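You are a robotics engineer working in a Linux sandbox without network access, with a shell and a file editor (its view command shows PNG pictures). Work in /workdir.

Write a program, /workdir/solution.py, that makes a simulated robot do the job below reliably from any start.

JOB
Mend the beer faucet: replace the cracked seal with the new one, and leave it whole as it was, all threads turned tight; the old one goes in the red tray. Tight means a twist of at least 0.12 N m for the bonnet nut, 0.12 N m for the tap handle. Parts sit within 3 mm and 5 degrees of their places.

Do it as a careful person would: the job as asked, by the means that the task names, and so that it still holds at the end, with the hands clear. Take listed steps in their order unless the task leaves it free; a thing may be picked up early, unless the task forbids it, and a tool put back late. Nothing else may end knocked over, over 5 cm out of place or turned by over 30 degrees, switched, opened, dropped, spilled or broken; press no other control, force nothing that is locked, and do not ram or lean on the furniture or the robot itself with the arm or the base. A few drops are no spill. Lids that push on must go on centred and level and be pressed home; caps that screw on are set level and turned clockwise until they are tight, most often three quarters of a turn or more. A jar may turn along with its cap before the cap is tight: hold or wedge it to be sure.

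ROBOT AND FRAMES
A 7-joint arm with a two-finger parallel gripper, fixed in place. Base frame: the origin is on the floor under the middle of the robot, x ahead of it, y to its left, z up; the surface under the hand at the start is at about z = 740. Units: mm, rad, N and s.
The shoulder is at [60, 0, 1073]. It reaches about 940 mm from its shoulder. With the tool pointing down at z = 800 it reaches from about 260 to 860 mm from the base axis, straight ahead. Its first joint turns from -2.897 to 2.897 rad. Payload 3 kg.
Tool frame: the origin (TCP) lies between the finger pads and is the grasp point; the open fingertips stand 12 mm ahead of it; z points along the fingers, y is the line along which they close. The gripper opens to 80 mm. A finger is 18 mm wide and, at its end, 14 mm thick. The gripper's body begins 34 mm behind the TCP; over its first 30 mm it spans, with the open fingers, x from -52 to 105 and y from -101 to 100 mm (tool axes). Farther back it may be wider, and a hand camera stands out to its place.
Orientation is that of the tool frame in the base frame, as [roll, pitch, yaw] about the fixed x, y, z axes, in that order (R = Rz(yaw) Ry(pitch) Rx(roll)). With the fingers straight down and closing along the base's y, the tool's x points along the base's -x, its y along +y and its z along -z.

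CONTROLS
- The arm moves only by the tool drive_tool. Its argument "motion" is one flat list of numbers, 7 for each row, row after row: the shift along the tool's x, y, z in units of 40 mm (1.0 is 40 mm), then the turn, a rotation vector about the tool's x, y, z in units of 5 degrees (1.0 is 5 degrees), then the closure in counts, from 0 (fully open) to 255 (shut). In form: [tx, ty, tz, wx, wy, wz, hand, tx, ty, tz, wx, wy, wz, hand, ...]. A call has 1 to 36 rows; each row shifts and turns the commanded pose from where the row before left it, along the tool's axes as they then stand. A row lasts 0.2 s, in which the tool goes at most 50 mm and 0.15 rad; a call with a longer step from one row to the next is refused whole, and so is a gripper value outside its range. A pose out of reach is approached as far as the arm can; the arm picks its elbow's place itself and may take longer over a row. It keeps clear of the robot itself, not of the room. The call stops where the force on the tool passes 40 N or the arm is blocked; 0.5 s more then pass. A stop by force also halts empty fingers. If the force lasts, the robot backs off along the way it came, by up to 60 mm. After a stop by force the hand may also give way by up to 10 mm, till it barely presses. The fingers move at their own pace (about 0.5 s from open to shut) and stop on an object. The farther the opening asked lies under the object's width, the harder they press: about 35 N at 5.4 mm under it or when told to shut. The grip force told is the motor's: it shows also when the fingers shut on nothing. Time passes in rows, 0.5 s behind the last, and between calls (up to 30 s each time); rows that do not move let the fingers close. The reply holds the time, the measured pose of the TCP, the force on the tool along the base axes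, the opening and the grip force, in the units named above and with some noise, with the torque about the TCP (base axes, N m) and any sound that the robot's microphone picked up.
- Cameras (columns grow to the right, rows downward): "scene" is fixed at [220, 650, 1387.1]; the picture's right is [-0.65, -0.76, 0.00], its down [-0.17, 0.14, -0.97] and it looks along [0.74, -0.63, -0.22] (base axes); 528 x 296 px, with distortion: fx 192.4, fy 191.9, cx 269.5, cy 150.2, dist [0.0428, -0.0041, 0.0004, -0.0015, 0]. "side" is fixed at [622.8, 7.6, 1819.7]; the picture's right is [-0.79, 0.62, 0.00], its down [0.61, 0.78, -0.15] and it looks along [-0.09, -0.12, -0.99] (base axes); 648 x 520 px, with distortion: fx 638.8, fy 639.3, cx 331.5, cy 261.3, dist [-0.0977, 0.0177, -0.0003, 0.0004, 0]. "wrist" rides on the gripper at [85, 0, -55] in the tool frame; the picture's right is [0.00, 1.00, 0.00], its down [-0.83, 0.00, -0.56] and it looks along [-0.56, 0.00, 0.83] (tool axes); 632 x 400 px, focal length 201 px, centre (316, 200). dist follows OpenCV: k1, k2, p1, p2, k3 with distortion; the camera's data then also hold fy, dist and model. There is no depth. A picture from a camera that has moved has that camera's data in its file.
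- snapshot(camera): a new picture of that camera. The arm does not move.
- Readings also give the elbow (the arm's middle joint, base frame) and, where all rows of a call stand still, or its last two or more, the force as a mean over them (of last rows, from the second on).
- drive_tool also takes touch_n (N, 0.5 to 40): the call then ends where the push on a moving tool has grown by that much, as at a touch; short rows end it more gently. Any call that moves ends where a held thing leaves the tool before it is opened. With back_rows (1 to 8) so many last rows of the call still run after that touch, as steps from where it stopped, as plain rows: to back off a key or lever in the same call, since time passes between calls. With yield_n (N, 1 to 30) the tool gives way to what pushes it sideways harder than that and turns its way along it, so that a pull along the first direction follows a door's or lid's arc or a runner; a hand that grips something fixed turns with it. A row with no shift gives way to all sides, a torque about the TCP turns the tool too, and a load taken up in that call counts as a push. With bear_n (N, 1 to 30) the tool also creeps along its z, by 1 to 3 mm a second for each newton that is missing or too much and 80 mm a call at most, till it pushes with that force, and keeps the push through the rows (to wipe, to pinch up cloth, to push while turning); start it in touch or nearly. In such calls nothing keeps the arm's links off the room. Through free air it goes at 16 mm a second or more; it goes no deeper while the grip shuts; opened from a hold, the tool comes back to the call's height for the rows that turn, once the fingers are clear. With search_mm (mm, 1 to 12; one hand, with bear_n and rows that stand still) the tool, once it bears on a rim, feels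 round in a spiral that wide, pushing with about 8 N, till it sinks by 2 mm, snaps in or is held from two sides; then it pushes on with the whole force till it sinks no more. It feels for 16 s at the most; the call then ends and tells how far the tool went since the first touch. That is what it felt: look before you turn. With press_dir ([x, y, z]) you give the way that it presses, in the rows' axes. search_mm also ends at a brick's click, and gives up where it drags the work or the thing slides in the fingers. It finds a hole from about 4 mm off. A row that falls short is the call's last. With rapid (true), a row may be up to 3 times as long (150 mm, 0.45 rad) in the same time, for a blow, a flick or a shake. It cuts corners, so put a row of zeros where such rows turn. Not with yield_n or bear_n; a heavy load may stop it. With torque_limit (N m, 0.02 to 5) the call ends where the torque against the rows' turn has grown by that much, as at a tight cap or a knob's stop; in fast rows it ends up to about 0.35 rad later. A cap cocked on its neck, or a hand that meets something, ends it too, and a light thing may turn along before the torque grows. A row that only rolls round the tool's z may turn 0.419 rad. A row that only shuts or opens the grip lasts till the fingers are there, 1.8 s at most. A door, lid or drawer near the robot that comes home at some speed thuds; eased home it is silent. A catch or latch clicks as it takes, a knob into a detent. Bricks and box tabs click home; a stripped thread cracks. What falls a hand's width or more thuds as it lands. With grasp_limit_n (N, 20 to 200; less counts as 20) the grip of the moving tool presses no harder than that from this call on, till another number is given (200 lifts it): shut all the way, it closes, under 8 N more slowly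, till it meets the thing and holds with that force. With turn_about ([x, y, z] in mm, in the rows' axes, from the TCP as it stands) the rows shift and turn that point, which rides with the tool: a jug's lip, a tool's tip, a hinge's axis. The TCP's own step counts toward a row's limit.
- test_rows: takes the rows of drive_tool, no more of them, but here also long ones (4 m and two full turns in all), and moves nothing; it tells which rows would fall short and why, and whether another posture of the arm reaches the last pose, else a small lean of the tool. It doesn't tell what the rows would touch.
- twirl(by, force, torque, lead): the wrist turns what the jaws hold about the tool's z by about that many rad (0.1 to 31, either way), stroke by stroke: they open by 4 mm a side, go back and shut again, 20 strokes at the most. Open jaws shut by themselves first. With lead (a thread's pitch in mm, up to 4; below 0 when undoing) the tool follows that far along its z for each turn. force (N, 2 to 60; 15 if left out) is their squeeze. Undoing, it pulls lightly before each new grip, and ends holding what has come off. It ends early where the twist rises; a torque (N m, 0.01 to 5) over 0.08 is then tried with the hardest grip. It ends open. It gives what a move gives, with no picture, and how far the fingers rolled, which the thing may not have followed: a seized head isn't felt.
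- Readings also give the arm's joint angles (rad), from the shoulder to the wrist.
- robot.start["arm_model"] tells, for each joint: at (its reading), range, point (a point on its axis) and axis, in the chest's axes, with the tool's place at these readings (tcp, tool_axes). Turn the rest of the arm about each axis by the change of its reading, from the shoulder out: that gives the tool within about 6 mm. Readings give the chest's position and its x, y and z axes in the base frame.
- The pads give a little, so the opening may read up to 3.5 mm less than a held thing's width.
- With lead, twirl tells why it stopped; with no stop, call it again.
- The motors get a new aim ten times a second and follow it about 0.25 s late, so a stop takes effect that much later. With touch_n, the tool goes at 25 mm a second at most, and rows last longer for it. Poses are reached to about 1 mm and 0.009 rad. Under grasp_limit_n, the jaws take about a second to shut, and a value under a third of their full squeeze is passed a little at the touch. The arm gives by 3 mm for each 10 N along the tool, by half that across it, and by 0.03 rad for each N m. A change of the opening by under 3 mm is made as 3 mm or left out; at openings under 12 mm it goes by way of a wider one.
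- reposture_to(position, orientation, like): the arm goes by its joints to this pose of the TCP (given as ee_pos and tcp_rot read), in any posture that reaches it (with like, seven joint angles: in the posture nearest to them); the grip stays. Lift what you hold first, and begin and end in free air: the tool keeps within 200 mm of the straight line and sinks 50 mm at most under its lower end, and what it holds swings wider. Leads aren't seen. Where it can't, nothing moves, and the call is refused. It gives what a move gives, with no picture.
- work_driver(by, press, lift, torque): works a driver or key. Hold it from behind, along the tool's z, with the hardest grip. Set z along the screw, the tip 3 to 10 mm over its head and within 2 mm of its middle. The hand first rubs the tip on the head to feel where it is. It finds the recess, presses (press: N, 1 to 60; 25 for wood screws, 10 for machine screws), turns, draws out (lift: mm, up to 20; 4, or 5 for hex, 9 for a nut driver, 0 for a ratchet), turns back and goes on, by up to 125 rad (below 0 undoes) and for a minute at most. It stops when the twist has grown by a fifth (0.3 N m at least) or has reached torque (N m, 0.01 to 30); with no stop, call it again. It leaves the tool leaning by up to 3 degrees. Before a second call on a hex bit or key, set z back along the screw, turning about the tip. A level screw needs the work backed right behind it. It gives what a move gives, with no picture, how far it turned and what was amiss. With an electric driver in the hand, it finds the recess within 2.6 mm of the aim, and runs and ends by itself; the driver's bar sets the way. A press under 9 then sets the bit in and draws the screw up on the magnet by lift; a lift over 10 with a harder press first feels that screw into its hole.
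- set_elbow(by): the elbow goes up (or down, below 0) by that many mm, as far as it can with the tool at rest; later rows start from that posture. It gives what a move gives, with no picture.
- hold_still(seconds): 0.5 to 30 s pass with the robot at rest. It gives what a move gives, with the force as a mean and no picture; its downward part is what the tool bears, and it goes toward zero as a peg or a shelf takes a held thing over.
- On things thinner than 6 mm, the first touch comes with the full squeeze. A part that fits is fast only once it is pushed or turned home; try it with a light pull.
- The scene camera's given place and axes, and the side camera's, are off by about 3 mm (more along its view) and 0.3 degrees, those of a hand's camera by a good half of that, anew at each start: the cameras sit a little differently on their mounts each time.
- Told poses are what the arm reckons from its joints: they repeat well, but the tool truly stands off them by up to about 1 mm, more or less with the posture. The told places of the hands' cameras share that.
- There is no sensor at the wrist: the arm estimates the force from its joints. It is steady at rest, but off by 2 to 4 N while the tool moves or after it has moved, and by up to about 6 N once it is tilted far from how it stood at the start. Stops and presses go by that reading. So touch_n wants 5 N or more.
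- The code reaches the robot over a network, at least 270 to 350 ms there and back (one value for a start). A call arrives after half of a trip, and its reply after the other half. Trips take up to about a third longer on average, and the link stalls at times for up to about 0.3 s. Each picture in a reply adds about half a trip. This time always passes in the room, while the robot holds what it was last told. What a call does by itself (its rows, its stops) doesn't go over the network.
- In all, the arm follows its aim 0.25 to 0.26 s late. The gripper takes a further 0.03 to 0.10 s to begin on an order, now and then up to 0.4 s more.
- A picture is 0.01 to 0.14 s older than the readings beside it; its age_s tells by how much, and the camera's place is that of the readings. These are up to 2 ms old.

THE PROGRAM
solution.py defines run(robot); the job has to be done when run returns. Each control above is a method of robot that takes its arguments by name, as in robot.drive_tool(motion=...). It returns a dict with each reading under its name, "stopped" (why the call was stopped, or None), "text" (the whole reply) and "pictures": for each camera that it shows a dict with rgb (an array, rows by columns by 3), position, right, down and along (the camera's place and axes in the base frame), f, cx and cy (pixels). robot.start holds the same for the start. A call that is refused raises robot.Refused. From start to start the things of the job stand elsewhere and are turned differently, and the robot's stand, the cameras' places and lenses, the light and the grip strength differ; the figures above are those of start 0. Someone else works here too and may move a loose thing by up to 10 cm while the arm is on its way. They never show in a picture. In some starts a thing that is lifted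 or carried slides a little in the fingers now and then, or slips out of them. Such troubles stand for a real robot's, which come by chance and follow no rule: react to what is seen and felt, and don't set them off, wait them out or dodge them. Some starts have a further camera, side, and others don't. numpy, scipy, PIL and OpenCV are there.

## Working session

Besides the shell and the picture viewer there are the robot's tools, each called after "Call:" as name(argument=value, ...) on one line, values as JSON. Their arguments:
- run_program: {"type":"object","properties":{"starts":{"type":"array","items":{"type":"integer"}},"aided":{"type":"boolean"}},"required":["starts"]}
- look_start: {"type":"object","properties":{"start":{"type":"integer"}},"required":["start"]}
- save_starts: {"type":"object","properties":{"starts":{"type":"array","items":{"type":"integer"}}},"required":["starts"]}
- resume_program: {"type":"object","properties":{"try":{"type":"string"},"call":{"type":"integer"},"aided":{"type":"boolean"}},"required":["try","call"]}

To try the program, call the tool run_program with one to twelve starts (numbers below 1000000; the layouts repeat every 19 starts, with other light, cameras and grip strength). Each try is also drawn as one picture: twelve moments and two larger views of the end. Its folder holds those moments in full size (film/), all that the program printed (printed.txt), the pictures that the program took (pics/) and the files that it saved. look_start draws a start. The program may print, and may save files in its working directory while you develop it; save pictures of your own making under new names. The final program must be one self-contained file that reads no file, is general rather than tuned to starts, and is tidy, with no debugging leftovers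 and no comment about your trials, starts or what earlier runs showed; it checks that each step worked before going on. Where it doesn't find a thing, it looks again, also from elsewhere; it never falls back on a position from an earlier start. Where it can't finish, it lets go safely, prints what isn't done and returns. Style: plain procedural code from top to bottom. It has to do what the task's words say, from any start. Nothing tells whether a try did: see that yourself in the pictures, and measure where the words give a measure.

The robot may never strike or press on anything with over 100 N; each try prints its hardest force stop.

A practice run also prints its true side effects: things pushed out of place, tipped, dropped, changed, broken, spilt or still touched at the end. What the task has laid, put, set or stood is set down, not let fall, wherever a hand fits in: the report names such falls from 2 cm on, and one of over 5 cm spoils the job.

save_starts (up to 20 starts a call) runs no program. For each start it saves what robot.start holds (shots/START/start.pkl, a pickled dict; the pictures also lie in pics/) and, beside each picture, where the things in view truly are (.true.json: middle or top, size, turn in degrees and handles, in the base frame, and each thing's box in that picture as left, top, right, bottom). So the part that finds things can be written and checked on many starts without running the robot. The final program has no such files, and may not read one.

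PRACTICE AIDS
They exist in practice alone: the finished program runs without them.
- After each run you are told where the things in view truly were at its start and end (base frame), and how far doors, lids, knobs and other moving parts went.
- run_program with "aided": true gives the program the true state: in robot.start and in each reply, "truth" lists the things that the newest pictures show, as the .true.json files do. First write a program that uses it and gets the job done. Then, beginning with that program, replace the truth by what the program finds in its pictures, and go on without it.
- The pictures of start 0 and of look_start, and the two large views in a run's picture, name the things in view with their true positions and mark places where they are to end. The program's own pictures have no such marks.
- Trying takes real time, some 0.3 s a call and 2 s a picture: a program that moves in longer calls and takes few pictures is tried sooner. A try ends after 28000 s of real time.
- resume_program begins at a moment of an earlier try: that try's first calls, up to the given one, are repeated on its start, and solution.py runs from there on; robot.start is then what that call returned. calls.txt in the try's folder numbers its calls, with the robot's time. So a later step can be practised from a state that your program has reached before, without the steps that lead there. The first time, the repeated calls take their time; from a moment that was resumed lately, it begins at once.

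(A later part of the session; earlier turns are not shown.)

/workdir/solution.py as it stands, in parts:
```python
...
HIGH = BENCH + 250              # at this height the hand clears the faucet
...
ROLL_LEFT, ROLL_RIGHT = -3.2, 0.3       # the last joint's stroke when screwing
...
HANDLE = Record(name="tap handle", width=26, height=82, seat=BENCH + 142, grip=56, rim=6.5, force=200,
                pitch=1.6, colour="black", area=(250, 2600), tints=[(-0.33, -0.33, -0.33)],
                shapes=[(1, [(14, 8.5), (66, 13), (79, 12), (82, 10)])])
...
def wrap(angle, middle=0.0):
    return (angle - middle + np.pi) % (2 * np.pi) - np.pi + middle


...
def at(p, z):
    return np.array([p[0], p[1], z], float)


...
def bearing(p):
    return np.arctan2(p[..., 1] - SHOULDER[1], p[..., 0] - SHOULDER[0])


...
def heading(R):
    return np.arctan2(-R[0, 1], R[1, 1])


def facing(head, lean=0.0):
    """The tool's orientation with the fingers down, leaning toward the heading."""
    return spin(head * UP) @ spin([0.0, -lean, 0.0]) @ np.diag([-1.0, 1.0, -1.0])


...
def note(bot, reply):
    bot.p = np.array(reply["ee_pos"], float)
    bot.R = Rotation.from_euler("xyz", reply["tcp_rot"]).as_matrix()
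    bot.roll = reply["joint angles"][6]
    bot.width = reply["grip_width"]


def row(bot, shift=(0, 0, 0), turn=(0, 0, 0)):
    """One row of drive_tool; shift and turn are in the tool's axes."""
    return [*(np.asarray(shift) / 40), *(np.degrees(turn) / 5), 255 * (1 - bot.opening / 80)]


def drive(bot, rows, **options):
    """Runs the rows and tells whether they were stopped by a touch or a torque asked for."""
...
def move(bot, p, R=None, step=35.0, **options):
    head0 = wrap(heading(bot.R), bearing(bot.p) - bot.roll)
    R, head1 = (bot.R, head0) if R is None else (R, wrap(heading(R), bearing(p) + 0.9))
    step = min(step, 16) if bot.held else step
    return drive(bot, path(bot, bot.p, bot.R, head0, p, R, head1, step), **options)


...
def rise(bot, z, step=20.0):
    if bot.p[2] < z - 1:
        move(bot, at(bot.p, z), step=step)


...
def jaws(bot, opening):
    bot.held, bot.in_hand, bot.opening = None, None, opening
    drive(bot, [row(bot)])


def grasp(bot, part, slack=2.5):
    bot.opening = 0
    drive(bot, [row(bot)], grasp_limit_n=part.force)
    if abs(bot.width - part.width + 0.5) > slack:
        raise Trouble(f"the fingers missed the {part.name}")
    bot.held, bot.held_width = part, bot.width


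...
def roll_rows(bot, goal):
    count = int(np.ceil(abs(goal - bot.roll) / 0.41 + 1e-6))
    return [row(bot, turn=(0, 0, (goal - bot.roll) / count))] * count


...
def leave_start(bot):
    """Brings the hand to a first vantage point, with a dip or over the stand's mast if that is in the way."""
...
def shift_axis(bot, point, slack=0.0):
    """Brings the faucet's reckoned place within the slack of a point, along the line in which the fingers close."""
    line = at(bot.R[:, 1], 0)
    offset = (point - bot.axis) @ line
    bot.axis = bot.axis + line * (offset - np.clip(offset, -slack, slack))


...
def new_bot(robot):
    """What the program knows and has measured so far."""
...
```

Call:
run_program(starts=[709,721,723,700,703,710], aided=true)

```text
start 709: the program ran to its end; ended at 877 s after 528 calls; force stops 0; side effects: none; picture: runs/075_start709/film.png
truly, at the start (base frame, mm): new seal middle [113.0, 636.0, 744.0], turned -68.0 degrees; bonnet nut middle [315.0, 682.0, 857.0], turned -45.0 degrees; tap handle middle [315.0, 682.0, 923.0], turned -45.0 degrees; faucet scrap top [445.0, 495.0, 744.0], turned -45.0 degrees
truly, at the end (base frame, mm): new seal middle [315.0, 684.0, 859.0], turned -109.0 degrees; bonnet nut middle [315.0, 683.0, 858.0], turned -148.0 degrees; tap handle middle [315.0, 683.0, 924.0], turned -179.0 degrees; cracked seal middle [447.0, 499.0, 748.0], turned -2.0 degrees; faucet scrap top [445.0, 495.0, 744.0], turned -45.0 degrees; beer faucet middle [332.0, 666.0, 819.0], turned -45.0 degrees; faucet leaflet middle [464.0, 835.0, 873.0], turned -45.0 degrees; bar mat middle [152.0, 803.0, 743.0], turned -45.0 degrees; red tray middle [445.0, 495.0, 752.0], turned -45.0 degrees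; table football ball middle [586.0, 508.0, 761.0], turned -109.0 degrees; odds dish middle [586.0, 508.0, 749.0], turned -19.0 degrees
CHECK bonnet nut stopped True rolled deg 4.1 Tz 0.02 -0.1 {'bonnet nut': (-144.0, -148.0), 'tap handle': (179.0, 179.0), 'beer faucet': (-45.0, -45.0)}
CHECK tap handle stopped True rolled deg 4.7 Tz -0.02 0.03 {'bonnet nut': (-148.0, -148.0), 'tap handle': (-174.0, -179.0), 'beer faucet': (-45.0, -45.0)}
The faucet is mended.

start 721: the program ran to its end; ended at 917 s after 527 calls; force stops 0; side effects: none; picture: runs/075_start721/film.png
truly, at the start (base frame, mm): new seal middle [408.0, 621.0, 750.0], turned -99.0 degrees; bonnet nut middle [505.0, 360.0, 857.0], turned -90.0 degrees; tap handle middle [505.0, 360.0, 923.0], turned -90.0 degrees; faucet scrap top [465.0, 135.0, 744.0], turned -90.0 degrees; beer faucet middle [505.0, 335.0, 819.0], turned -90.0 degrees
truly, at the end (base frame, mm): new seal middle [504.0, 363.0, 859.0], turned -147.0 degrees; bonnet nut middle [503.0, 363.0, 858.0], turned 106.0 degrees; tap handle middle [503.0, 363.0, 924.0], turned -154.0 degrees; cracked seal middle [470.0, 137.0, 748.0], turned -51.0 degrees; faucet scrap top [465.0, 135.0, 744.0], turned -90.0 degrees; beer faucet middle [504.0, 338.0, 819.0], turned -88.0 degrees; faucet leaflet middle [692.0, 373.0, 873.0], turned -90.0 degrees; bar mat middle [463.0, 578.0, 743.0], turned -80.0 degrees; red tray middle [465.0, 135.0, 752.0], turned -90.0 degrees; table football ball middle [570.0, 70.0, 761.0], turned 176.0 degrees; odds dish middle [570.0, 70.0, 749.0], turned -94.0 degrees
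CHECK bonnet nut stopped True rolled deg 6.1 Tz 0.05 0.06 {'bonnet nut': (113.0, 106.0), 'tap handle': (155.0, 155.0), 'beer faucet': (-88.0, -88.0)}
CHECK tap handle stopped True rolled deg 1.1 Tz -0.02 -0.01 {'bonnet nut': (106.0, 106.0), 'tap handle': (-152.0, -154.0), 'beer faucet': (-88.0, -88.0)}
The faucet is mended.

start 723: the program ran to its end; ended at 889 s after 527 calls; force stops 0; side effects: none; picture: runs/075_start723/film.png
truly, at the start (base frame, mm): new seal middle [128.0, 461.0, 744.0], turned 71.0 degrees; bonnet nut middle [208.0, 576.0, 857.0], turned -45.0 degrees; tap handle middle [208.0, 576.0, 923.0], turned -45.0 degrees; faucet scrap top [339.0, 389.0, 744.0], turned -45.0 degrees
truly, at the end (base frame, mm): new seal middle [209.0, 578.0, 859.0], turned 36.0 degrees; bonnet nut middle [208.0, 578.0, 858.0], turned 153.0 degrees; tap handle middle [208.0, 578.0, 924.0], turned 159.0 degrees; cracked seal middle [343.0, 394.0, 748.0], turned 5.0 degrees; faucet scrap top [339.0, 389.0, 744.0], turned -45.0 degrees; beer faucet middle [226.0, 560.0, 819.0], turned -45.0 degrees; faucet leaflet middle [363.0, 731.0, 873.0], turned -45.0 degrees; bar mat middle [46.0, 697.0, 743.0], turned -45.0 degrees; table football ball middle [417.0, 453.0, 761.0], turned -134.0 degrees; red tray middle [339.0, 389.0, 752.0], turned -45.0 degrees; odds dish middle [417.0, 453.0, 749.0], turned -44.0 degrees
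CHECK bonnet nut stopped True rolled deg 1.1 Tz -0.25 -0.31 {'bonnet nut': (153.0, 154.0), 'tap handle': (-170.0, -170.0), 'beer faucet': (-46.0, -45.0)}
CHECK tap handle stopped True rolled deg 6.8 Tz -0.2 -0.17 {'bonnet nut': (153.0, 153.0), 'tap handle': (166.0, 159.0), 'beer faucet': (-45.0, -45.0)}
The faucet is mended.

start 700: the program ran to its end; ended at 850 s after 517 calls; force stops 0; side effects: none; picture: runs/075_start700/film.png
truly, at the start (base frame, mm): new seal middle [523.0, 660.0, 750.0], turned 102.0 degrees; bonnet nut middle [605.0, 410.0, 857.0], turned -90.0 degrees; tap handle middle [605.0, 410.0, 923.0], turned -90.0 degrees; faucet scrap top [565.0, 185.0, 744.0], turned -90.0 degrees
truly, at the end (base frame, mm): new seal middle [607.0, 410.0, 859.0], turned 84.0 degrees; bonnet nut middle [607.0, 411.0, 858.0], turned 131.0 degrees; tap handle middle [607.0, 411.0, 923.0], turned 101.0 degrees; cracked seal middle [567.0, 186.0, 748.0], turned -58.0 degrees; faucet scrap top [565.0, 185.0, 744.0], turned -90.0 degrees; beer faucet middle [607.0, 386.0, 819.0], turned -91.0 degrees; faucet leaflet middle [794.0, 451.0, 873.0], turned -90.0 degrees; red tray middle [565.0, 185.0, 752.0], turned -90.0 degrees; table football ball middle [723.0, 159.0, 761.0], turned -162.0 degrees; bar mat middle [504.0, 645.0, 743.0], turned -84.0 degrees; odds dish middle [723.0, 159.0, 749.0], turned -72.0 degrees
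CHECK bonnet nut stopped True rolled deg 3.4 Tz -0.09 -0.1 {'bonnet nut': (134.0, 131.0), 'tap handle': (105.0, 105.0), 'beer faucet': (-91.0, -91.0)}
CHECK tap handle stopped True rolled deg 14.0 Tz 0.13 -0.07 {'bonnet nut': (131.0, 131.0), 'tap handle': (116.0, 101.0), 'beer faucet': (-91.0, -91.0)}
The faucet is mended.

start 703: the program ran to its end; ended at 882 s after 530 calls; force stops 0; side effects: none; picture: runs/075_start703/film.png
truly, at the start (base frame, mm): new seal middle [702.0, 25.0, 750.0], turned 121.0 degrees; bonnet nut middle [647.0, -138.0, 857.0], turned -135.0 degrees; tap handle middle [647.0, -138.0, 923.0], turned -135.0 degrees; faucet scrap top [460.0, -269.0, 744.0], turned -135.0 degrees
truly, at the end (base frame, mm): new seal middle [649.0, -137.0, 859.0], turned 78.0 degrees; bonnet nut middle [648.0, -138.0, 858.0], turned 42.0 degrees; tap handle middle [648.0, -138.0, 924.0], turned 94.0 degrees; cracked seal middle [465.0, -272.0, 748.0], turned -90.0 degrees; faucet scrap top [460.0, -269.0, 744.0], turned -135.0 degrees; beer faucet middle [631.0, -155.0, 819.0], turned -135.0 degrees; faucet leaflet middle [810.0, -251.0, 873.0], turned -134.0 degrees; red tray middle [460.0, -269.0, 752.0], turned -135.0 degrees; table football ball middle [536.0, -371.0, 761.0], turned 125.0 degrees; bar mat middle [774.0, 69.0, 743.0], turned -140.0 degrees; odds dish middle [536.0, -371.0, 749.0], turned -145.0 degrees
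CHECK bonnet nut stopped True rolled deg 1.6 Tz 0.11 0.06 {'bonnet nut': (44.0, 42.0), 'tap handle': (80.0, 80.0), 'beer faucet': (-135.0, -135.0)}
CHECK tap handle stopped True rolled deg 3.0 Tz 0.04 0.19 {'bonnet nut': (42.0, 42.0), 'tap handle': (97.0, 94.0), 'beer faucet': (-135.0, -135.0)}
The faucet is mended.

start 710: the program ran to its end; ended at 921 s after 522 calls; force stops 0; side effects: none; picture: runs/075_start710/film.png
truly, at the start (base frame, mm): new seal middle [132.0, 800.0, 750.0], turned -111.0 degrees; bonnet nut middle [244.0, 682.0, 857.0], turned -45.0 degrees; tap handle middle [244.0, 682.0, 923.0], turned -45.0 degrees; faucet scrap top [375.0, 495.0, 744.0], turned -45.0 degrees
truly, at the end (base frame, mm): new seal middle [245.0, 684.0, 859.0], turned -123.0 degrees; bonnet nut middle [245.0, 684.0, 857.0], turned 173.0 degrees; tap handle middle [245.0, 684.0, 923.0], turned 164.0 degrees; cracked seal middle [375.0, 499.0, 748.0], turned 1.0 degrees; faucet scrap top [375.0, 495.0, 744.0], turned -45.0 degrees; beer faucet middle [262.0, 666.0, 819.0], turned -46.0 degrees; faucet leaflet middle [372.0, 838.0, 873.0], turned -42.0 degrees; bar mat middle [50.0, 788.0, 743.0], turned -31.0 degrees; red tray middle [375.0, 495.0, 752.0], turned -45.0 degrees; table football ball middle [541.0, 613.0, 761.0], turned -143.0 degrees; odds dish middle [541.0, 613.0, 749.0], turned -53.0 degrees
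CHECK bonnet nut stopped True rolled deg 0.8 Tz -0.24 -0.16 {'bonnet nut': (173.0, 173.0), 'tap handle': (162.0, 162.0), 'beer faucet': (-46.0, -46.0)}
CHECK tap handle stopped True rolled deg 17.3 Tz 0.06 -0.08 {'bonnet nut': (173.0, 173.0), 'tap handle': (-178.0, 164.0), 'beer faucet': (-46.0, -46.0)}
The faucet is mended.
```

```bash
cd /workdir && cp cand_v9.py solution.py
```

```text
(no output)
```

```bash
cd /workdir && cat > solution_probe.py <<'E'
_screw = screw
def yaws(bot):
    t = bot.robot.snapshot(camera="wrist").get("truth") or []
    return {x["name"]: x["yaw"] for x in t if x["name"] in ("bonnet nut", "tap handle", "beer faucet")}
def sweep(bot, part, gripped, out):
    jaws(bot, part.width + 14)
    drive(bot, roll_rows(bot, -1.8))
    drive(bot, roll_rows(bot, -1.6))
    move(bot, at(bot.axis, part.seat + part.grip), facing(heading(bot.R)))
    if gripped:
        grasp(bot, part)
        drive(bot, [row(bot, (0, 0, 1))])
    y0 = yaws(bot); r0 = bot.roll
    for k in range(22):
        motion = [float(x) for one in [row(bot, turn=(0, 0, 0.06 * (k > 0)))] + [row(bot)] * 4 for x in one]
        reply = bot.robot.drive_tool(motion=motion); note(bot, reply)
        y = yaws(bot) if gripped else y0
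        print(part.name, gripped, f"roll {np.degrees(bot.roll - r0):5.1f} Tz {reply['torque'][2]:5.2f} F {reply['ft_force']}",
              "part", wrap(np.radians(y0[part.name] - y[part.name])) * 57.3 // 1, "faucet", y0.get("beer faucet", 0) - y.get("beer faucet", 0), reply["stopped"], [v for k, v in reply.items() if "sound" in k or "heard" in k], file=out)
        if abs(y0.get("beer faucet", 0) - y.get("beer faucet", 0)) > 8: break
    jaws(bot, part.width + 14)
def screw(bot, part, travel):
    _screw(bot, part, travel)
    with open("curve.txt", "a") as out:
        sweep(bot, part, False, out)
        sweep(bot, part, True, out)
E
rm -f curve.txt; cat cand_v9.py solution_probe.py > solution.py
```

```text
(no output)
```

Call:
run_program(starts=[710,700], aided=true)

```text
start 710: the program ran to its end; ended at 1109 s after 670 calls; force stops 0; side effects: none; picture: runs/076_start710/film.png
truly, at the start (base frame, mm): new seal middle [132.0, 800.0, 750.0], turned -111.0 degrees; bonnet nut middle [244.0, 682.0, 857.0], turned -45.0 degrees; tap handle middle [244.0, 682.0, 923.0], turned -45.0 degrees; faucet scrap top [375.0, 495.0, 744.0], turned -45.0 degrees
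truly, at the end (base frame, mm): new seal middle [244.0, 684.0, 859.0], turned -122.0 degrees; bonnet nut middle [244.0, 684.0, 857.0], turned 176.0 degrees; tap handle middle [244.0, 684.0, 923.0], turned 158.0 degrees; cracked seal middle [375.0, 500.0, 748.0], turned 4.0 degrees; faucet scrap top [375.0, 495.0, 744.0], turned -45.0 degrees; beer faucet middle [261.0, 666.0, 819.0], turned -45.0 degrees; faucet leaflet middle [372.0, 838.0, 873.0], turned -42.0 degrees; bar mat middle [50.0, 788.0, 743.0], turned -31.0 degrees; red tray middle [375.0, 495.0, 752.0], turned -45.0 degrees; table football ball middle [541.0, 613.0, 761.0], turned -143.0 degrees; odds dish middle [541.0, 613.0, 749.0], turned -53.0 degrees
The faucet is mended.

start 700: the program ran to its end; ended at 1049 s after 689 calls; force stops 0; side effects: none; picture: runs/076_start700/film.png
truly, at the start (base frame, mm): new seal middle [523.0, 660.0, 750.0], turned 102.0 degrees; bonnet nut middle [605.0, 410.0, 857.0], turned -90.0 degrees; tap handle middle [605.0, 410.0, 923.0], turned -90.0 degrees; faucet scrap top [565.0, 185.0, 744.0], turned -90.0 degrees
truly, at the end (base frame, mm): new seal middle [608.0, 411.0, 859.0], turned 84.0 degrees; bonnet nut middle [608.0, 411.0, 857.0], turned 106.0 degrees; tap handle middle [608.0, 411.0, 923.0], turned 102.0 degrees; cracked seal middle [569.0, 186.0, 748.0], turned -60.0 degrees; faucet scrap top [565.0, 185.0, 744.0], turned -90.0 degrees; beer faucet middle [607.0, 386.0, 819.0], turned -91.0 degrees; faucet leaflet middle [794.0, 451.0, 873.0], turned -90.0 degrees; red tray middle [565.0, 185.0, 752.0], turned -90.0 degrees; table football ball middle [723.0, 159.0, 761.0], turned -162.0 degrees; bar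 mat middle [504.0, 645.0, 743.0], turned -84.0 degrees; odds dish middle [723.0, 159.0, 749.0], turned -72.0 degrees
The faucet is mended.
```

```bash
cd /workdir && cp cand_v9.py solution.py && for f in runs/076_*/curve.txt; do echo $f; grep False $f | awk '{printf "%s ", $7}'; echo; grep True $f | cut -c1-110; done
```

```text
runs/076_start700/curve.txt
0.02 0.02 0.06 0.02 -0.03 0.17 -0.04 0.05 0.06 -0.10 0.04 0.09 0.01 0.06 0.00 0.09 -0.05 -0.13 0.09 -0.06 0.04 -0.09 -0.04 -0.01 0.19 0.13 0.09 0.09 -0.02 0.08 0.13 -0.04 -0.09 0.08 0.07 0.01 0.01 0.09 0.03 0.04 -0.07 -0.19 -0.14 0.08 
bonnet nut True roll   0.0 Tz  0.04 F [2.0, 2.7, -0.9] part 0.0 faucet 0.0 None []
bonnet nut True roll   2.9 Tz  0.08 F [2.3, 2.8, -0.1] part 3.0 faucet 0.0 None []
bonnet nut True roll   6.0 Tz  0.22 F [1.5, 3.5, 0.4] part 7.0 faucet 0.0 None []
bonnet nut True roll   9.1 Tz  0.25 F [2.6, 3.3, 0.9] part 10.0 faucet 0.0 None []
bonnet nut True roll  11.9 Tz  0.33 F [3.2, 2.8, 1.3] part 12.0 faucet 0.0 None []
bonnet nut True roll  15.2 Tz  0.32 F [3.6, 0.8, 1.0] part 12.0 faucet 0.0 None []
bonnet nut True roll  18.8 Tz  0.26 F [4.6, 2.3, 1.2] part 12.0 faucet 0.0 None []
bonnet nut True roll  21.5 Tz  0.10 F [3.6, 2.1, 1.7] part 12.0 faucet 0.0 None []
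bonnet nut True roll  25.0 Tz  0.11 F [3.4, 2.7, 0.9] part 12.0 faucet 0.0 None []
bonnet nut True roll  28.2 Tz  0.09 F [3.7, 2.2, 0.9] part 12.0 faucet 0.0 None []
bonnet nut True roll  31.2 Tz  0.00 F [2.5, 0.4, 0.7] part 12.0 faucet 0.0 None []
bonnet nut True roll  34.1 Tz  0.33 F [2.6, 0.2, 0.4] part 12.0 faucet 0.0 None []
bonnet nut True roll  37.0 Tz  0.39 F [4.0, 1.3, 0.0] part 12.0 faucet 0.0 None []
bonnet nut True roll  40.1 Tz  0.29 F [3.5, 0.0, 1.6] part 12.0 faucet 0.0 None []
bonnet nut True roll  43.5 Tz  0.18 F [3.8, 0.6, 0.9] part 12.0 faucet 0.0 None []
bonnet nut True roll  46.7 Tz  0.15 F [4.2, 1.1, 0.3] part 12.0 faucet 0.0 None []
bonnet nut True roll  50.0 Tz  0.06 F [2.7, -1.5, 2.5] part 12.0 faucet 0.0 None []
bonnet nut True roll  53.4 Tz  0.03 F [3.8, -2.0, 2.6] part 12.0 faucet 0.0 None []
bonnet nut True roll  56.7 Tz -0.05 F [5.3, -1.0, 0.3] part 12.0 faucet 0.0 None []
bonnet nut True roll  59.5 Tz  0.26 F [0.7, -1.5, 1.1] part 12.0 faucet 0.0 None []
bonnet nut True roll  62.1 Tz  0.38 F [1.1, 0.0, 2.1] part 12.0 faucet 0.0 None []
bonnet nut True roll  65.3 Tz  0.39 F [0.1, -2.2, 0.3] part 12.0 faucet 0.0 None []
tap handle True roll   0.0 Tz  0.09 F [1.2, -0.5, 2.5] part 0.0 faucet 0.0 None []
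tap handle True roll   3.1 Tz  0.12 F [0.9, -0.8, 1.7] part 3.0 faucet 0.0 None []
tap handle True roll   6.2 Tz  0.11 F [1.0, 0.4, 3.3] part 6.0 faucet 0.0 None []
tap handle True roll   9.5 Tz  0.06 F [1.7, -1.0, 2.4] part 10.0 faucet 0.0 None []
tap handle True roll  12.5 Tz  0.16 F [1.0, -0.4, 1.8] part 13.0 faucet 0.0 None []
tap handle True roll  15.4 Tz  0.32 F [0.7, -0.3, 2.3] part 15.0 faucet 0.0 None []
tap handle True roll  18.8 Tz  0.32 F [0.5, -0.4, 2.6] part 15.0 faucet 0.0 None []
tap handle True roll  22.0 Tz  0.38 F [1.2, -0.8, 1.5] part 15.0 faucet 0.0 None []
tap handle True roll  25.3 Tz  0.29 F [1.4, -0.8, 1.4] part 15.0 faucet 0.0 None []
tap handle True roll  28.4 Tz  0.26 F [1.4, -0.4, 1.1] part 15.0 faucet 0.0 None []
tap handle True roll  31.8 Tz  0.26 F [1.1, 1.2, 1.3] part 15.0 faucet 0.0 None []
tap handle True roll  35.2 Tz  0.13 F [2.1, -1.0, 0.8] part 15.0 faucet 0.0 None []
tap handle True roll  37.8 Tz  0.41 F [1.8, -0.7, 1.1] part 15.0 faucet 0.0 None []
tap handle True roll  40.9 Tz  0.46 F [1.4, -1.1, 1.0] part 15.0 faucet 0.0 None []
tap handle True roll  44.3 Tz  0.48 F [2.2, -0.5, 1.0] part 15.0 faucet 0.0 None []
tap handle True roll  47.5 Tz  0.32 F [2.1, 0.6, 1.0] part 15.0 faucet 0.0 None []
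tap handle True roll  50.9 Tz  0.35 F [0.7, -2.1, 1.6] part 15.0 faucet 0.0 None []
tap handle True roll  54.3 Tz  0.16 F [-0.1, -1.7, 1.8] part 15.0 faucet 0.0 None []
tap handle True roll  57.3 Tz  0.14 F [-2.2, -2.7, 2.6] part 15.0 faucet 0.0 None []
tap handle True roll  60.8 Tz  0.09 F [-1.7, -1.1, 2.9] part 15.0 faucet 0.0 None []
tap handle True roll  63.5 Tz  0.56 F [-2.9, -1.5, 0.7] part 15.0 faucet 0.0 None []
tap handle True roll  66.7 Tz  0.47 F [-3.1, -1.6, 1.6] part 15.0 faucet 0.0 None []
runs/076_start710/curve.txt
-0.08 -0.05 -0.05 -0.13 -0.09 -0.18 -0.03 0.03 -0.05 -0.04 -0.09 -0.08 -0.02 -0.05 -0.09 -0.09 -0.05 0.03 -0.09 -0.13 -0.15 -0.05 -0.12 -0.13 -0.11 -0.16 -0.01 0.03 -0.04 0.00 -0.05 -0.23 -0.16 -0.04 0.01 -0.07 -0.06 -0.01 0.06 0.17 0.16 -0.03 0.09 0.05 
bonnet nut True roll   0.0 Tz  0.02 F [0.5, 1.1, 0.6] part 0.0 faucet 0.0 None []
bonnet nut True roll   2.9 Tz  0.15 F [-0.5, -0.1, 1.4] part 3.0 faucet 0.0 None []
bonnet nut True roll   5.9 Tz  0.08 F [-0.7, -0.2, 1.8] part 6.0 faucet 0.0 None []
bonnet nut True roll   9.1 Tz  0.14 F [0.7, -0.5, 2.2] part 10.0 faucet 0.0 None []
bonnet nut True roll  12.2 Tz  0.13 F [0.1, -0.9, 1.7] part 13.0 faucet 0.0 None []
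bonnet nut True roll  15.2 Tz  0.14 F [0.1, -1.9, 0.7] part 15.0 faucet 0.0 None []
bonnet nut True roll  18.7 Tz  0.11 F [1.0, -2.0, 1.2] part 15.0 faucet 0.0 None []
bonnet nut True roll  21.7 Tz  0.30 F [0.7, -1.4, 0.6] part 15.0 faucet 0.0 None []
bonnet nut True roll  25.0 Tz  0.24 F [0.3, -0.9, 1.0] part 15.0 faucet 0.0 None []
bonnet nut True roll  28.4 Tz  0.18 F [-0.8, -0.3, -1.6] part 15.0 faucet 0.0 None []
bonnet nut True roll  31.7 Tz  0.07 F [-0.9, -1.5, -1.1] part 15.0 faucet 0.0 None []
bonnet nut True roll  34.8 Tz  0.17 F [-1.5, -0.2, -2.8] part 15.0 faucet 0.0 None []
bonnet nut True roll  37.2 Tz  0.37 F [1.1, -2.2, -3.1] part 15.0 faucet 0.0 None []
bonnet nut True roll  40.5 Tz  0.39 F [-0.5, 0.3, -2.7] part 15.0 faucet 0.0 None []
bonnet nut True roll  43.9 Tz  0.34 F [0.1, -1.4, -2.7] part 15.0 faucet 0.0 None []
bonnet nut True roll  47.2 Tz  0.17 F [-1.5, 2.3, -2.3] part 15.0 faucet 0.0 None []
bonnet nut True roll  50.3 Tz  0.12 F [-0.1, 0.2, -1.4] part 15.0 faucet 0.0 None []
bonnet nut True roll  53.5 Tz -0.02 F [0.8, 0.8, -1.8] part 15.0 faucet 0.0 None []
bonnet nut True roll  56.7 Tz  0.07 F [-0.4, 2.3, -1.7] part 15.0 faucet 0.0 None []
bonnet nut True roll  60.0 Tz  0.00 F [-1.6, 1.5, -2.6] part 15.0 faucet 0.0 None []
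bonnet nut True roll  62.9 Tz  0.23 F [-0.8, 1.7, -2.7] part 15.0 faucet 0.0 None []
bonnet nut True roll  65.8 Tz  0.36 F [-1.0, 0.4, -2.2] part 15.0 faucet 0.0 None []
tap handle True roll   0.0 Tz -0.14 F [-1.6, -1.0, 2.1] part 0.0 faucet 0.0 None []
tap handle True roll   2.9 Tz  0.08 F [-1.2, -0.2, 2.2] part 3.0 faucet 0.0 None []
tap handle True roll   6.1 Tz  0.09 F [-1.4, 0.3, 3.0] part 6.0 faucet 0.0 None []
tap handle True roll   9.2 Tz  0.15 F [-0.8, 0.9, 3.3] part 9.0 faucet 0.0 None []
tap handle True roll  12.7 Tz  0.09 F [-0.4, 1.1, 2.4] part 13.0 faucet 0.0 None []
tap handle True roll  15.6 Tz  0.19 F [-0.8, 0.9, 2.7] part 14.0 faucet 0.0 None []
tap handle True roll  19.0 Tz  0.14 F [-0.4, 0.6, 2.2] part 14.0 faucet 0.0 None []
tap handle True roll  22.2 Tz  0.24 F [0.8, 1.0, 1.4] part 14.0 faucet 0.0 None []
tap handle True roll  24.7 Tz  0.38 F [1.2, 0.1, 1.6] part 14.0 faucet 0.0 None []
tap handle True roll  28.1 Tz  0.49 F [-0.3, 4.0, -1.5] part 14.0 faucet 0.0 None []
tap handle True roll  31.4 Tz  0.30 F [-0.6, 3.1, -2.1] part 14.0 faucet 0.0 None []
tap handle True roll  34.5 Tz  0.30 F [0.8, 3.1, -1.6] part 14.0 faucet 0.0 None []
tap handle True roll  37.8 Tz  0.31 F [-0.2, 3.5, -1.7] part 14.0 faucet 0.0 None []
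tap handle True roll  41.1 Tz  0.21 F [0.6, 3.6, -1.1] part 14.0 faucet 0.0 None []
tap handle True roll  44.3 Tz  0.19 F [0.3, 3.8, 0.4] part 14.0 faucet 0.0 None []
tap handle True roll  47.6 Tz  0.05 F [0.4, 3.8, 0.7] part 14.0 faucet 0.0 None []
tap handle True roll  50.6 Tz  0.32 F [0.4, 0.2, -1.0] part 14.0 faucet 0.0 None []
tap handle True roll  53.7 Tz  0.38 F [-0.3, 2.2, -1.4] part 14.0 faucet 0.0 None []
tap handle True roll  56.6 Tz  0.52 F [0.4, -1.4, -2.1] part 14.0 faucet 0.0 None []
tap handle True roll  60.3 Tz  0.28 F [0.3, -1.4, -1.4] part 14.0 faucet 0.0 None []
tap handle True roll  63.6 Tz  0.21 F [1.1, -0.2, -2.0] part 14.0 faucet 0.0 None []
tap handle True roll  66.9 Tz  0.21 F [0.2, -1.1, -2.7] part 14.0 faucet 0.0 None []
```

```bash
cd /workdir && cat > solution_probe.py <<'E'
def yaw(bot, name="tap handle"):
    t = bot.robot.snapshot(camera="wrist").get("truth") or []
    return {x["name"]: x["yaw"] for x in t}.get(name)
def regrip(bot, part, roll):
    jaws(bot, part.width + 14)
    drive(bot, roll_rows(bot, roll))
    move(bot, at(bot.axis, part.seat + part.grip), facing(heading(bot.R)))
    grasp(bot, part)
    shift_axis(bot, bot.p, 1.0)
    drive(bot, [row(bot, (0, 0, 1))])
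def creep(bot, tag, n, step):
    r0 = bot.roll; out = [f"{tag}: y{yaw(bot):.0f}"]
    for k in range(n):
        reply = bot.robot.drive_tool(motion=[float(x) for one in [row(bot, turn=(0, 0, step))] + [row(bot)] * 3 for x in one]); note(bot, reply)
        out.append(f"[{np.degrees(bot.roll - r0):.0f} y{yaw(bot):.0f} T{reply['torque'][2]:.2f}]")
    print(*out)
def run(robot):
    bot = new_bot(robot); note(bot, robot.start)
    part = HANDLE
    bot.axis = at([x["centre"] for x in robot.start["truth"] if x["name"] == "tap handle"][0], 0)
    bot.front = bearing(bot.axis)
    leave_start(bot)
    move(bot, at(bot.axis, HIGH + 40), facing(bot.front))
    print("initial", yaw(bot))
    regrip(bot, part, -1.6)
    creep(bot, "as found, cw", 7, 0.06)
    regrip(bot, part, -1.0)
    creep(bot, "ccw", 12, -0.08)
    creep(bot, "cw again", 16, 0.08)
    for trial in range(2):
        regrip(bot, part, ROLL_RIGHT)
        drive(bot, roll_rows(bot, -1.5))
        print("undone", yaw(bot))
        for stroke in range(3):
            regrip(bot, part, ROLL_LEFT)
            y0 = yaw(bot); r0 = bot.roll
            stopped = drive(bot, roll_rows(bot, ROLL_RIGHT), torque_limit=0.3)
            r1 = bot.roll; y1 = yaw(bot)
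            jaws(bot, part.width + 14)
            print("stroke", stopped, f"rolled {np.degrees(r1 - r0):.0f} then {np.degrees(bot.roll - r1):.0f}; yaw gripped {y0} stop {y1} open {yaw(bot)}")
        regrip(bot, part, -1.6)
        creep(bot, "after, cw", 7, 0.06)
    jaws(bot, part.width + 14)
    rise(bot, HIGH)
E
cat cand_v9.py solution_probe.py > solution.py
```

```text
(no output)
```

Call:
run_program(starts=[710,700,703], aided=true)

```text
start 710: the program ran to its end; ended at 233 s after 203 calls; force stops 0; side effects: none; picture: runs/077_start710/film.png
truly, at the start (base frame, mm): new seal middle [132.0, 800.0, 750.0], turned -111.0 degrees; bonnet nut middle [244.0, 682.0, 857.0], turned -45.0 degrees; tap handle middle [244.0, 682.0, 923.0], turned -45.0 degrees; faucet scrap top [375.0, 495.0, 744.0], turned -45.0 degrees
truly, at the end (base frame, mm): new seal middle [132.0, 800.0, 750.0], turned -111.0 degrees; bonnet nut middle [243.0, 683.0, 857.0], turned -45.0 degrees; tap handle middle [243.0, 683.0, 923.0], turned -45.0 degrees; faucet scrap top [375.0, 495.0, 744.0], turned -45.0 degrees; beer faucet middle [261.0, 665.0, 819.0], turned -45.0 degrees; faucet leaflet middle [372.0, 838.0, 873.0], turned -42.0 degrees; bar mat middle [50.0, 788.0, 743.0], turned -31.0 degrees; red tray middle [375.0, 495.0, 752.0], turned -45.0 degrees; table football ball middle [541.0, 613.0, 761.0], turned -143.0 degrees; odds dish middle [541.0, 613.0, 749.0], turned -53.0 degrees
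initial -45.0
as found, cw: y-45 [3 y-45 T0.14] [6 y-45 T0.22] [8 y-45 T0.34] [12 y-45 T0.48] [15 y-45 T0.34] [19 y-45 T0.22] [22 y-45 T0.28]
ccw: y-45 [-4 y-41 T-0.11] [-8 y-37 T-0.27] [-13 y-31 T-0.12] [-17 y-27 T-0.14] [-21 y-23 T-0.20] [-25 y-18 T-0.16] [-30 y-13 T-0.08] [-34 y-8 T-0.07] [-39 y-4 T-0.08] [-43 y1 T-0.12] [-47 y6 T-0.17] [-51 y10 T-0.25]
cw again: y10 [4 y6 T-0.22] [8 y2 T-0.10] [13 y-3 T0.01] [17 y-7 T-0.02] [21 y-12 T-0.03] [25 y-16 T-0.07] [30 y-21 T-0.20] [34 y-25 T-0.05] [38 y-29 T0.06] [42 y-34 T0.01] [47 y-38 T0.09] [51 y-42 T0.17] [55 y-45 T0.28] [59 y-45 T0.43] [63 y-45 T0.39] [68 y-45 T0.38]
undone 54.0
stroke True rolled 99 then 0; yaw gripped 55.0 stop -30.0 open -30.0
stroke True rolled 20 then 0; yaw gripped -30.0 stop -33.0 open -33.0
stroke True rolled 14 then 0; yaw gripped -33.0 stop -26.0 open -26.0
after, cw: y-26 [3 y-29 T-0.13] [6 y-32 T0.00] [9 y-35 T-0.01] [12 y-39 T0.02] [16 y-42 T0.05] [19 y-45 T0.31] [22 y-45 T0.43]
undone 52.0
stroke True rolled 87 then -1; yaw gripped 52.0 stop -40.0 open -40.0
stroke True rolled 9 then 0; yaw gripped -40.0 stop -34.0 open -34.0
stroke True rolled 25 then 0; yaw gripped -34.0 stop -27.0 open -27.0
after, cw: y-27 [3 y-30 T-0.04] [6 y-33 T-0.04] [9 y-36 T0.01] [12 y-39 T0.11] [16 y-43 T0.02] [18 y-45 T0.38] [21 y-45 T0.42]

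start 700: the program ran to its end; ended at 207 s after 203 calls; force stops 0; side effects: none; picture: runs/077_start700/film.png
truly, at the start (base frame, mm): new seal middle [523.0, 660.0, 750.0], turned 102.0 degrees; bonnet nut middle [605.0, 410.0, 857.0], turned -90.0 degrees; tap handle middle [605.0, 410.0, 923.0], turned -90.0 degrees; faucet scrap top [565.0, 185.0, 744.0], turned -90.0 degrees
truly, at the end (base frame, mm): new seal middle [523.0, 660.0, 750.0], turned 102.0 degrees; bonnet nut middle [606.0, 411.0, 857.0], turned -90.0 degrees; tap handle middle [606.0, 411.0, 923.0], turned -90.0 degrees; faucet scrap top [565.0, 185.0, 744.0], turned -90.0 degrees; beer faucet middle [606.0, 386.0, 819.0], turned -90.0 degrees; faucet leaflet middle [794.0, 451.0, 873.0], turned -90.0 degrees; red tray middle [565.0, 185.0, 752.0], turned -90.0 degrees; bar mat middle [504.0, 645.0, 743.0], turned -84.0 degrees; table football ball middle [723.0, 159.0, 761.0], turned -162.0 degrees; odds dish middle [723.0, 159.0, 749.0], turned -72.0 degrees
initial -90.0
as found, cw: y-90 [3 y-90 T0.37] [6 y-90 T0.37] [9 y-90 T0.19] [12 y-90 T0.32] [15 y-90 T0.53] [18 y-90 T0.48] [22 y-90 T0.41]
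ccw: y-90 [-4 y-86 T-0.08] [-8 y-81 T-0.14] [-12 y-77 T-0.05] [-17 y-73 T0.00] [-21 y-68 T-0.14] [-26 y-63 T0.01] [-30 y-58 T0.04] [-34 y-54 T0.01] [-38 y-49 T0.13] [-43 y-45 T0.14] [-47 y-40 T0.12] [-51 y-35 T0.17]
cw again: y-35 [4 y-40 T0.09] [8 y-44 T0.09] [13 y-49 T0.04] [17 y-54 T0.03] [21 y-58 T0.06] [25 y-63 T0.09] [30 y-67 T-0.02] [34 y-72 T-0.02] [38 y-76 T0.07] [42 y-80 T0.20] [47 y-84 T0.09] [51 y-89 T0.11] [55 y-90 T0.36] [59 y-90 T0.16] [63 y-90 T0.35] [67 y-90 T0.62]
undone 9.0
stroke True rolled 106 then 0; yaw gripped 11.0 stop -77.0 open -77.0
stroke True rolled 17 then 0; yaw gripped -77.0 stop -71.0 open -71.0
stroke True rolled 16 then 0; yaw gripped -71.0 stop -74.0 open -74.0
after, cw: y-74 [3 y-77 T0.06] [6 y-80 T0.06] [9 y-83 T0.08] [13 y-86 T0.15] [16 y-89 T0.16] [19 y-90 T0.28] [22 y-90 T0.19]
undone 7.0
stroke True rolled 107 then 0; yaw gripped 8.0 stop -75.0 open -75.0
stroke True rolled 17 then 0; yaw gripped -75.0 stop -78.0 open -78.0
stroke True rolled 18 then 0; yaw gripped -78.0 stop -77.0 open -77.0
after, cw: y-77 [3 y-80 T0.26] [6 y-83 T0.10] [9 y-86 T0.23] [13 y-90 T0.28] [16 y-90 T0.35] [19 y-90 T0.22] [22 y-90 T0.26]

start 703: the program ran to its end; ended at 216 s after 203 calls; force stops 0; side effects: none; picture: runs/077_start703/film.png
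truly, at the start (base frame, mm): new seal middle [702.0, 25.0, 750.0], turned 121.0 degrees; bonnet nut middle [647.0, -138.0, 857.0], turned -135.0 degrees; tap handle middle [647.0, -138.0, 923.0], turned -135.0 degrees; faucet scrap top [460.0, -269.0, 744.0], turned -135.0 degrees
truly, at the end (base frame, mm): new seal middle [702.0, 25.0, 750.0], turned 121.0 degrees; bonnet nut middle [648.0, -138.0, 857.0], turned -135.0 degrees; tap handle middle [648.0, -138.0, 923.0], turned -135.0 degrees; faucet scrap top [460.0, -269.0, 744.0], turned -135.0 degrees; beer faucet middle [630.0, -156.0, 819.0], turned -135.0 degrees; faucet leaflet middle [810.0, -251.0, 873.0], turned -134.0 degrees; red tray middle [460.0, -269.0, 752.0], turned -135.0 degrees; table football ball middle [536.0, -371.0, 761.0], turned 125.0 degrees; bar mat middle [774.0, 69.0, 743.0], turned -140.0 degrees; odds dish middle [536.0, -371.0, 749.0], turned -145.0 degrees
initial -135.0
as found, cw: y-135 [3 y-135 T0.32] [6 y-135 T0.33] [9 y-135 T0.57] [12 y-135 T0.72] [16 y-135 T0.65] [19 y-135 T0.50] [22 y-135 T0.44]
ccw: y-135 [-4 y-131 T-0.08] [-8 y-126 T-0.06] [-13 y-122 T-0.11] [-17 y-117 T-0.09] [-21 y-113 T0.05] [-26 y-108 T0.04] [-30 y-103 T0.18] [-35 y-99 T0.08] [-39 y-94 T0.11] [-43 y-89 T-0.03] [-48 y-84 T0.05] [-52 y-80 T-0.07]
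cw again: y-80 [4 y-84 T0.09] [9 y-89 T0.08] [13 y-93 T0.09] [17 y-97 T0.04] [21 y-102 T0.02] [26 y-106 T0.03] [30 y-111 T0.19] [34 y-115 T0.14] [38 y-119 T0.12] [44 y-124 T0.06] [48 y-128 T0.27] [52 y-132 T0.25] [56 y-135 T0.38] [60 y-135 T0.41] [64 y-135 T0.59] [69 y-135 T0.45]
undone -35.0
stroke True rolled 99 then 0; yaw gripped -34.0 stop -119.0 open -119.0
stroke True rolled 19 then -0; yaw gripped -119.0 stop -121.0 open -121.0
stroke True rolled 22 then 0; yaw gripped -121.0 stop -123.0 open -123.0
after, cw: y-123 [3 y-125 T0.15] [6 y-128 T0.23] [10 y-132 T0.27] [13 y-134 T0.37] [16 y-135 T0.34] [19 y-135 T0.70] [22 y-135 T0.52]
undone -35.0
stroke True rolled 101 then -0; yaw gripped -34.0 stop -124.0 open -124.0
stroke True rolled 16 then 0; yaw gripped -124.0 stop -119.0 open -119.0
stroke True rolled 20 then 0; yaw gripped -119.0 stop -116.0 open -116.0
after, cw: y-116 [3 y-119 T0.29] [7 y-123 T0.19] [10 y-126 T0.26] [13 y-129 T0.27] [16 y-133 T0.29] [19 y-135 T0.56] [22 y-135 T0.58]
```

```bash
cd /workdir && cp cand_v9.py solution.py
```

```text
(no output)
```

```bash
cd /workdir && cat > solution_probe.py <<'E'
def yaw(bot, name="tap handle"):
    t = bot.robot.snapshot(camera="wrist").get("truth") or []
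    return {x["name"]: x["yaw"] for x in t}.get(name)
def regrip(bot, part, roll):
    jaws(bot, part.width + 14)
    drive(bot, roll_rows(bot, roll))
    move(bot, at(bot.axis, part.seat + part.grip), facing(heading(bot.R)))
    grasp(bot, part)
    shift_axis(bot, bot.p, 1.0)
def tz(bot, rows):
    reply = bot.robot.drive_tool(motion=[float(x) for one in rows for x in one]); note(bot, reply)
    return reply["torque"][2]
def snugs(bot, part, n, turn):
    out = []
    jaws(bot, part.width + 14)
    drive(bot, roll_rows(bot, -2.8))
    for k in range(n):
        move(bot, at(bot.axis, part.seat + part.grip), facing(heading(bot.R)))
        grasp(bot, part)
        a = tz(bot, [row(bot, turn=(0, 0, 0.05))] * int(turn / 0.05 + 0.5) + [row(bot)] * 4)
        a2 = bot.robot.hold_still(seconds=1)["torque"][2]
        jaws(bot, part.width + 14)
        b = tz(bot, [row(bot)] * 4)
        b2 = bot.robot.hold_still(seconds=1)["torque"][2]
        out.append(f"[y{yaw(bot):.0f} {a:.2f},{a2:.2f} {b:.2f},{b2:.2f} ={a2 - b2:.2f}]")
    print(*out)
def run(robot):
    bot = new_bot(robot); note(bot, robot.start)
    part = HANDLE
    bot.axis = at([x["centre"] for x in robot.start["truth"] if x["name"] == "tap handle"][0], 0)
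    bot.front = bearing(bot.axis)
    leave_start(bot)
    move(bot, at(bot.axis, HIGH + 40), facing(bot.front))
    print("initial", yaw(bot))
    for turn in (0.15, 0.25):
        regrip(bot, part, -1.0)
        drive(bot, roll_rows(bot, -1.9))
        snugs(bot, part, 14 if turn < 0.2 else 11, turn)
    rise(bot, HIGH)
E
cat cand_v9.py solution_probe.py > solution.py
```

```text
(no output)
```

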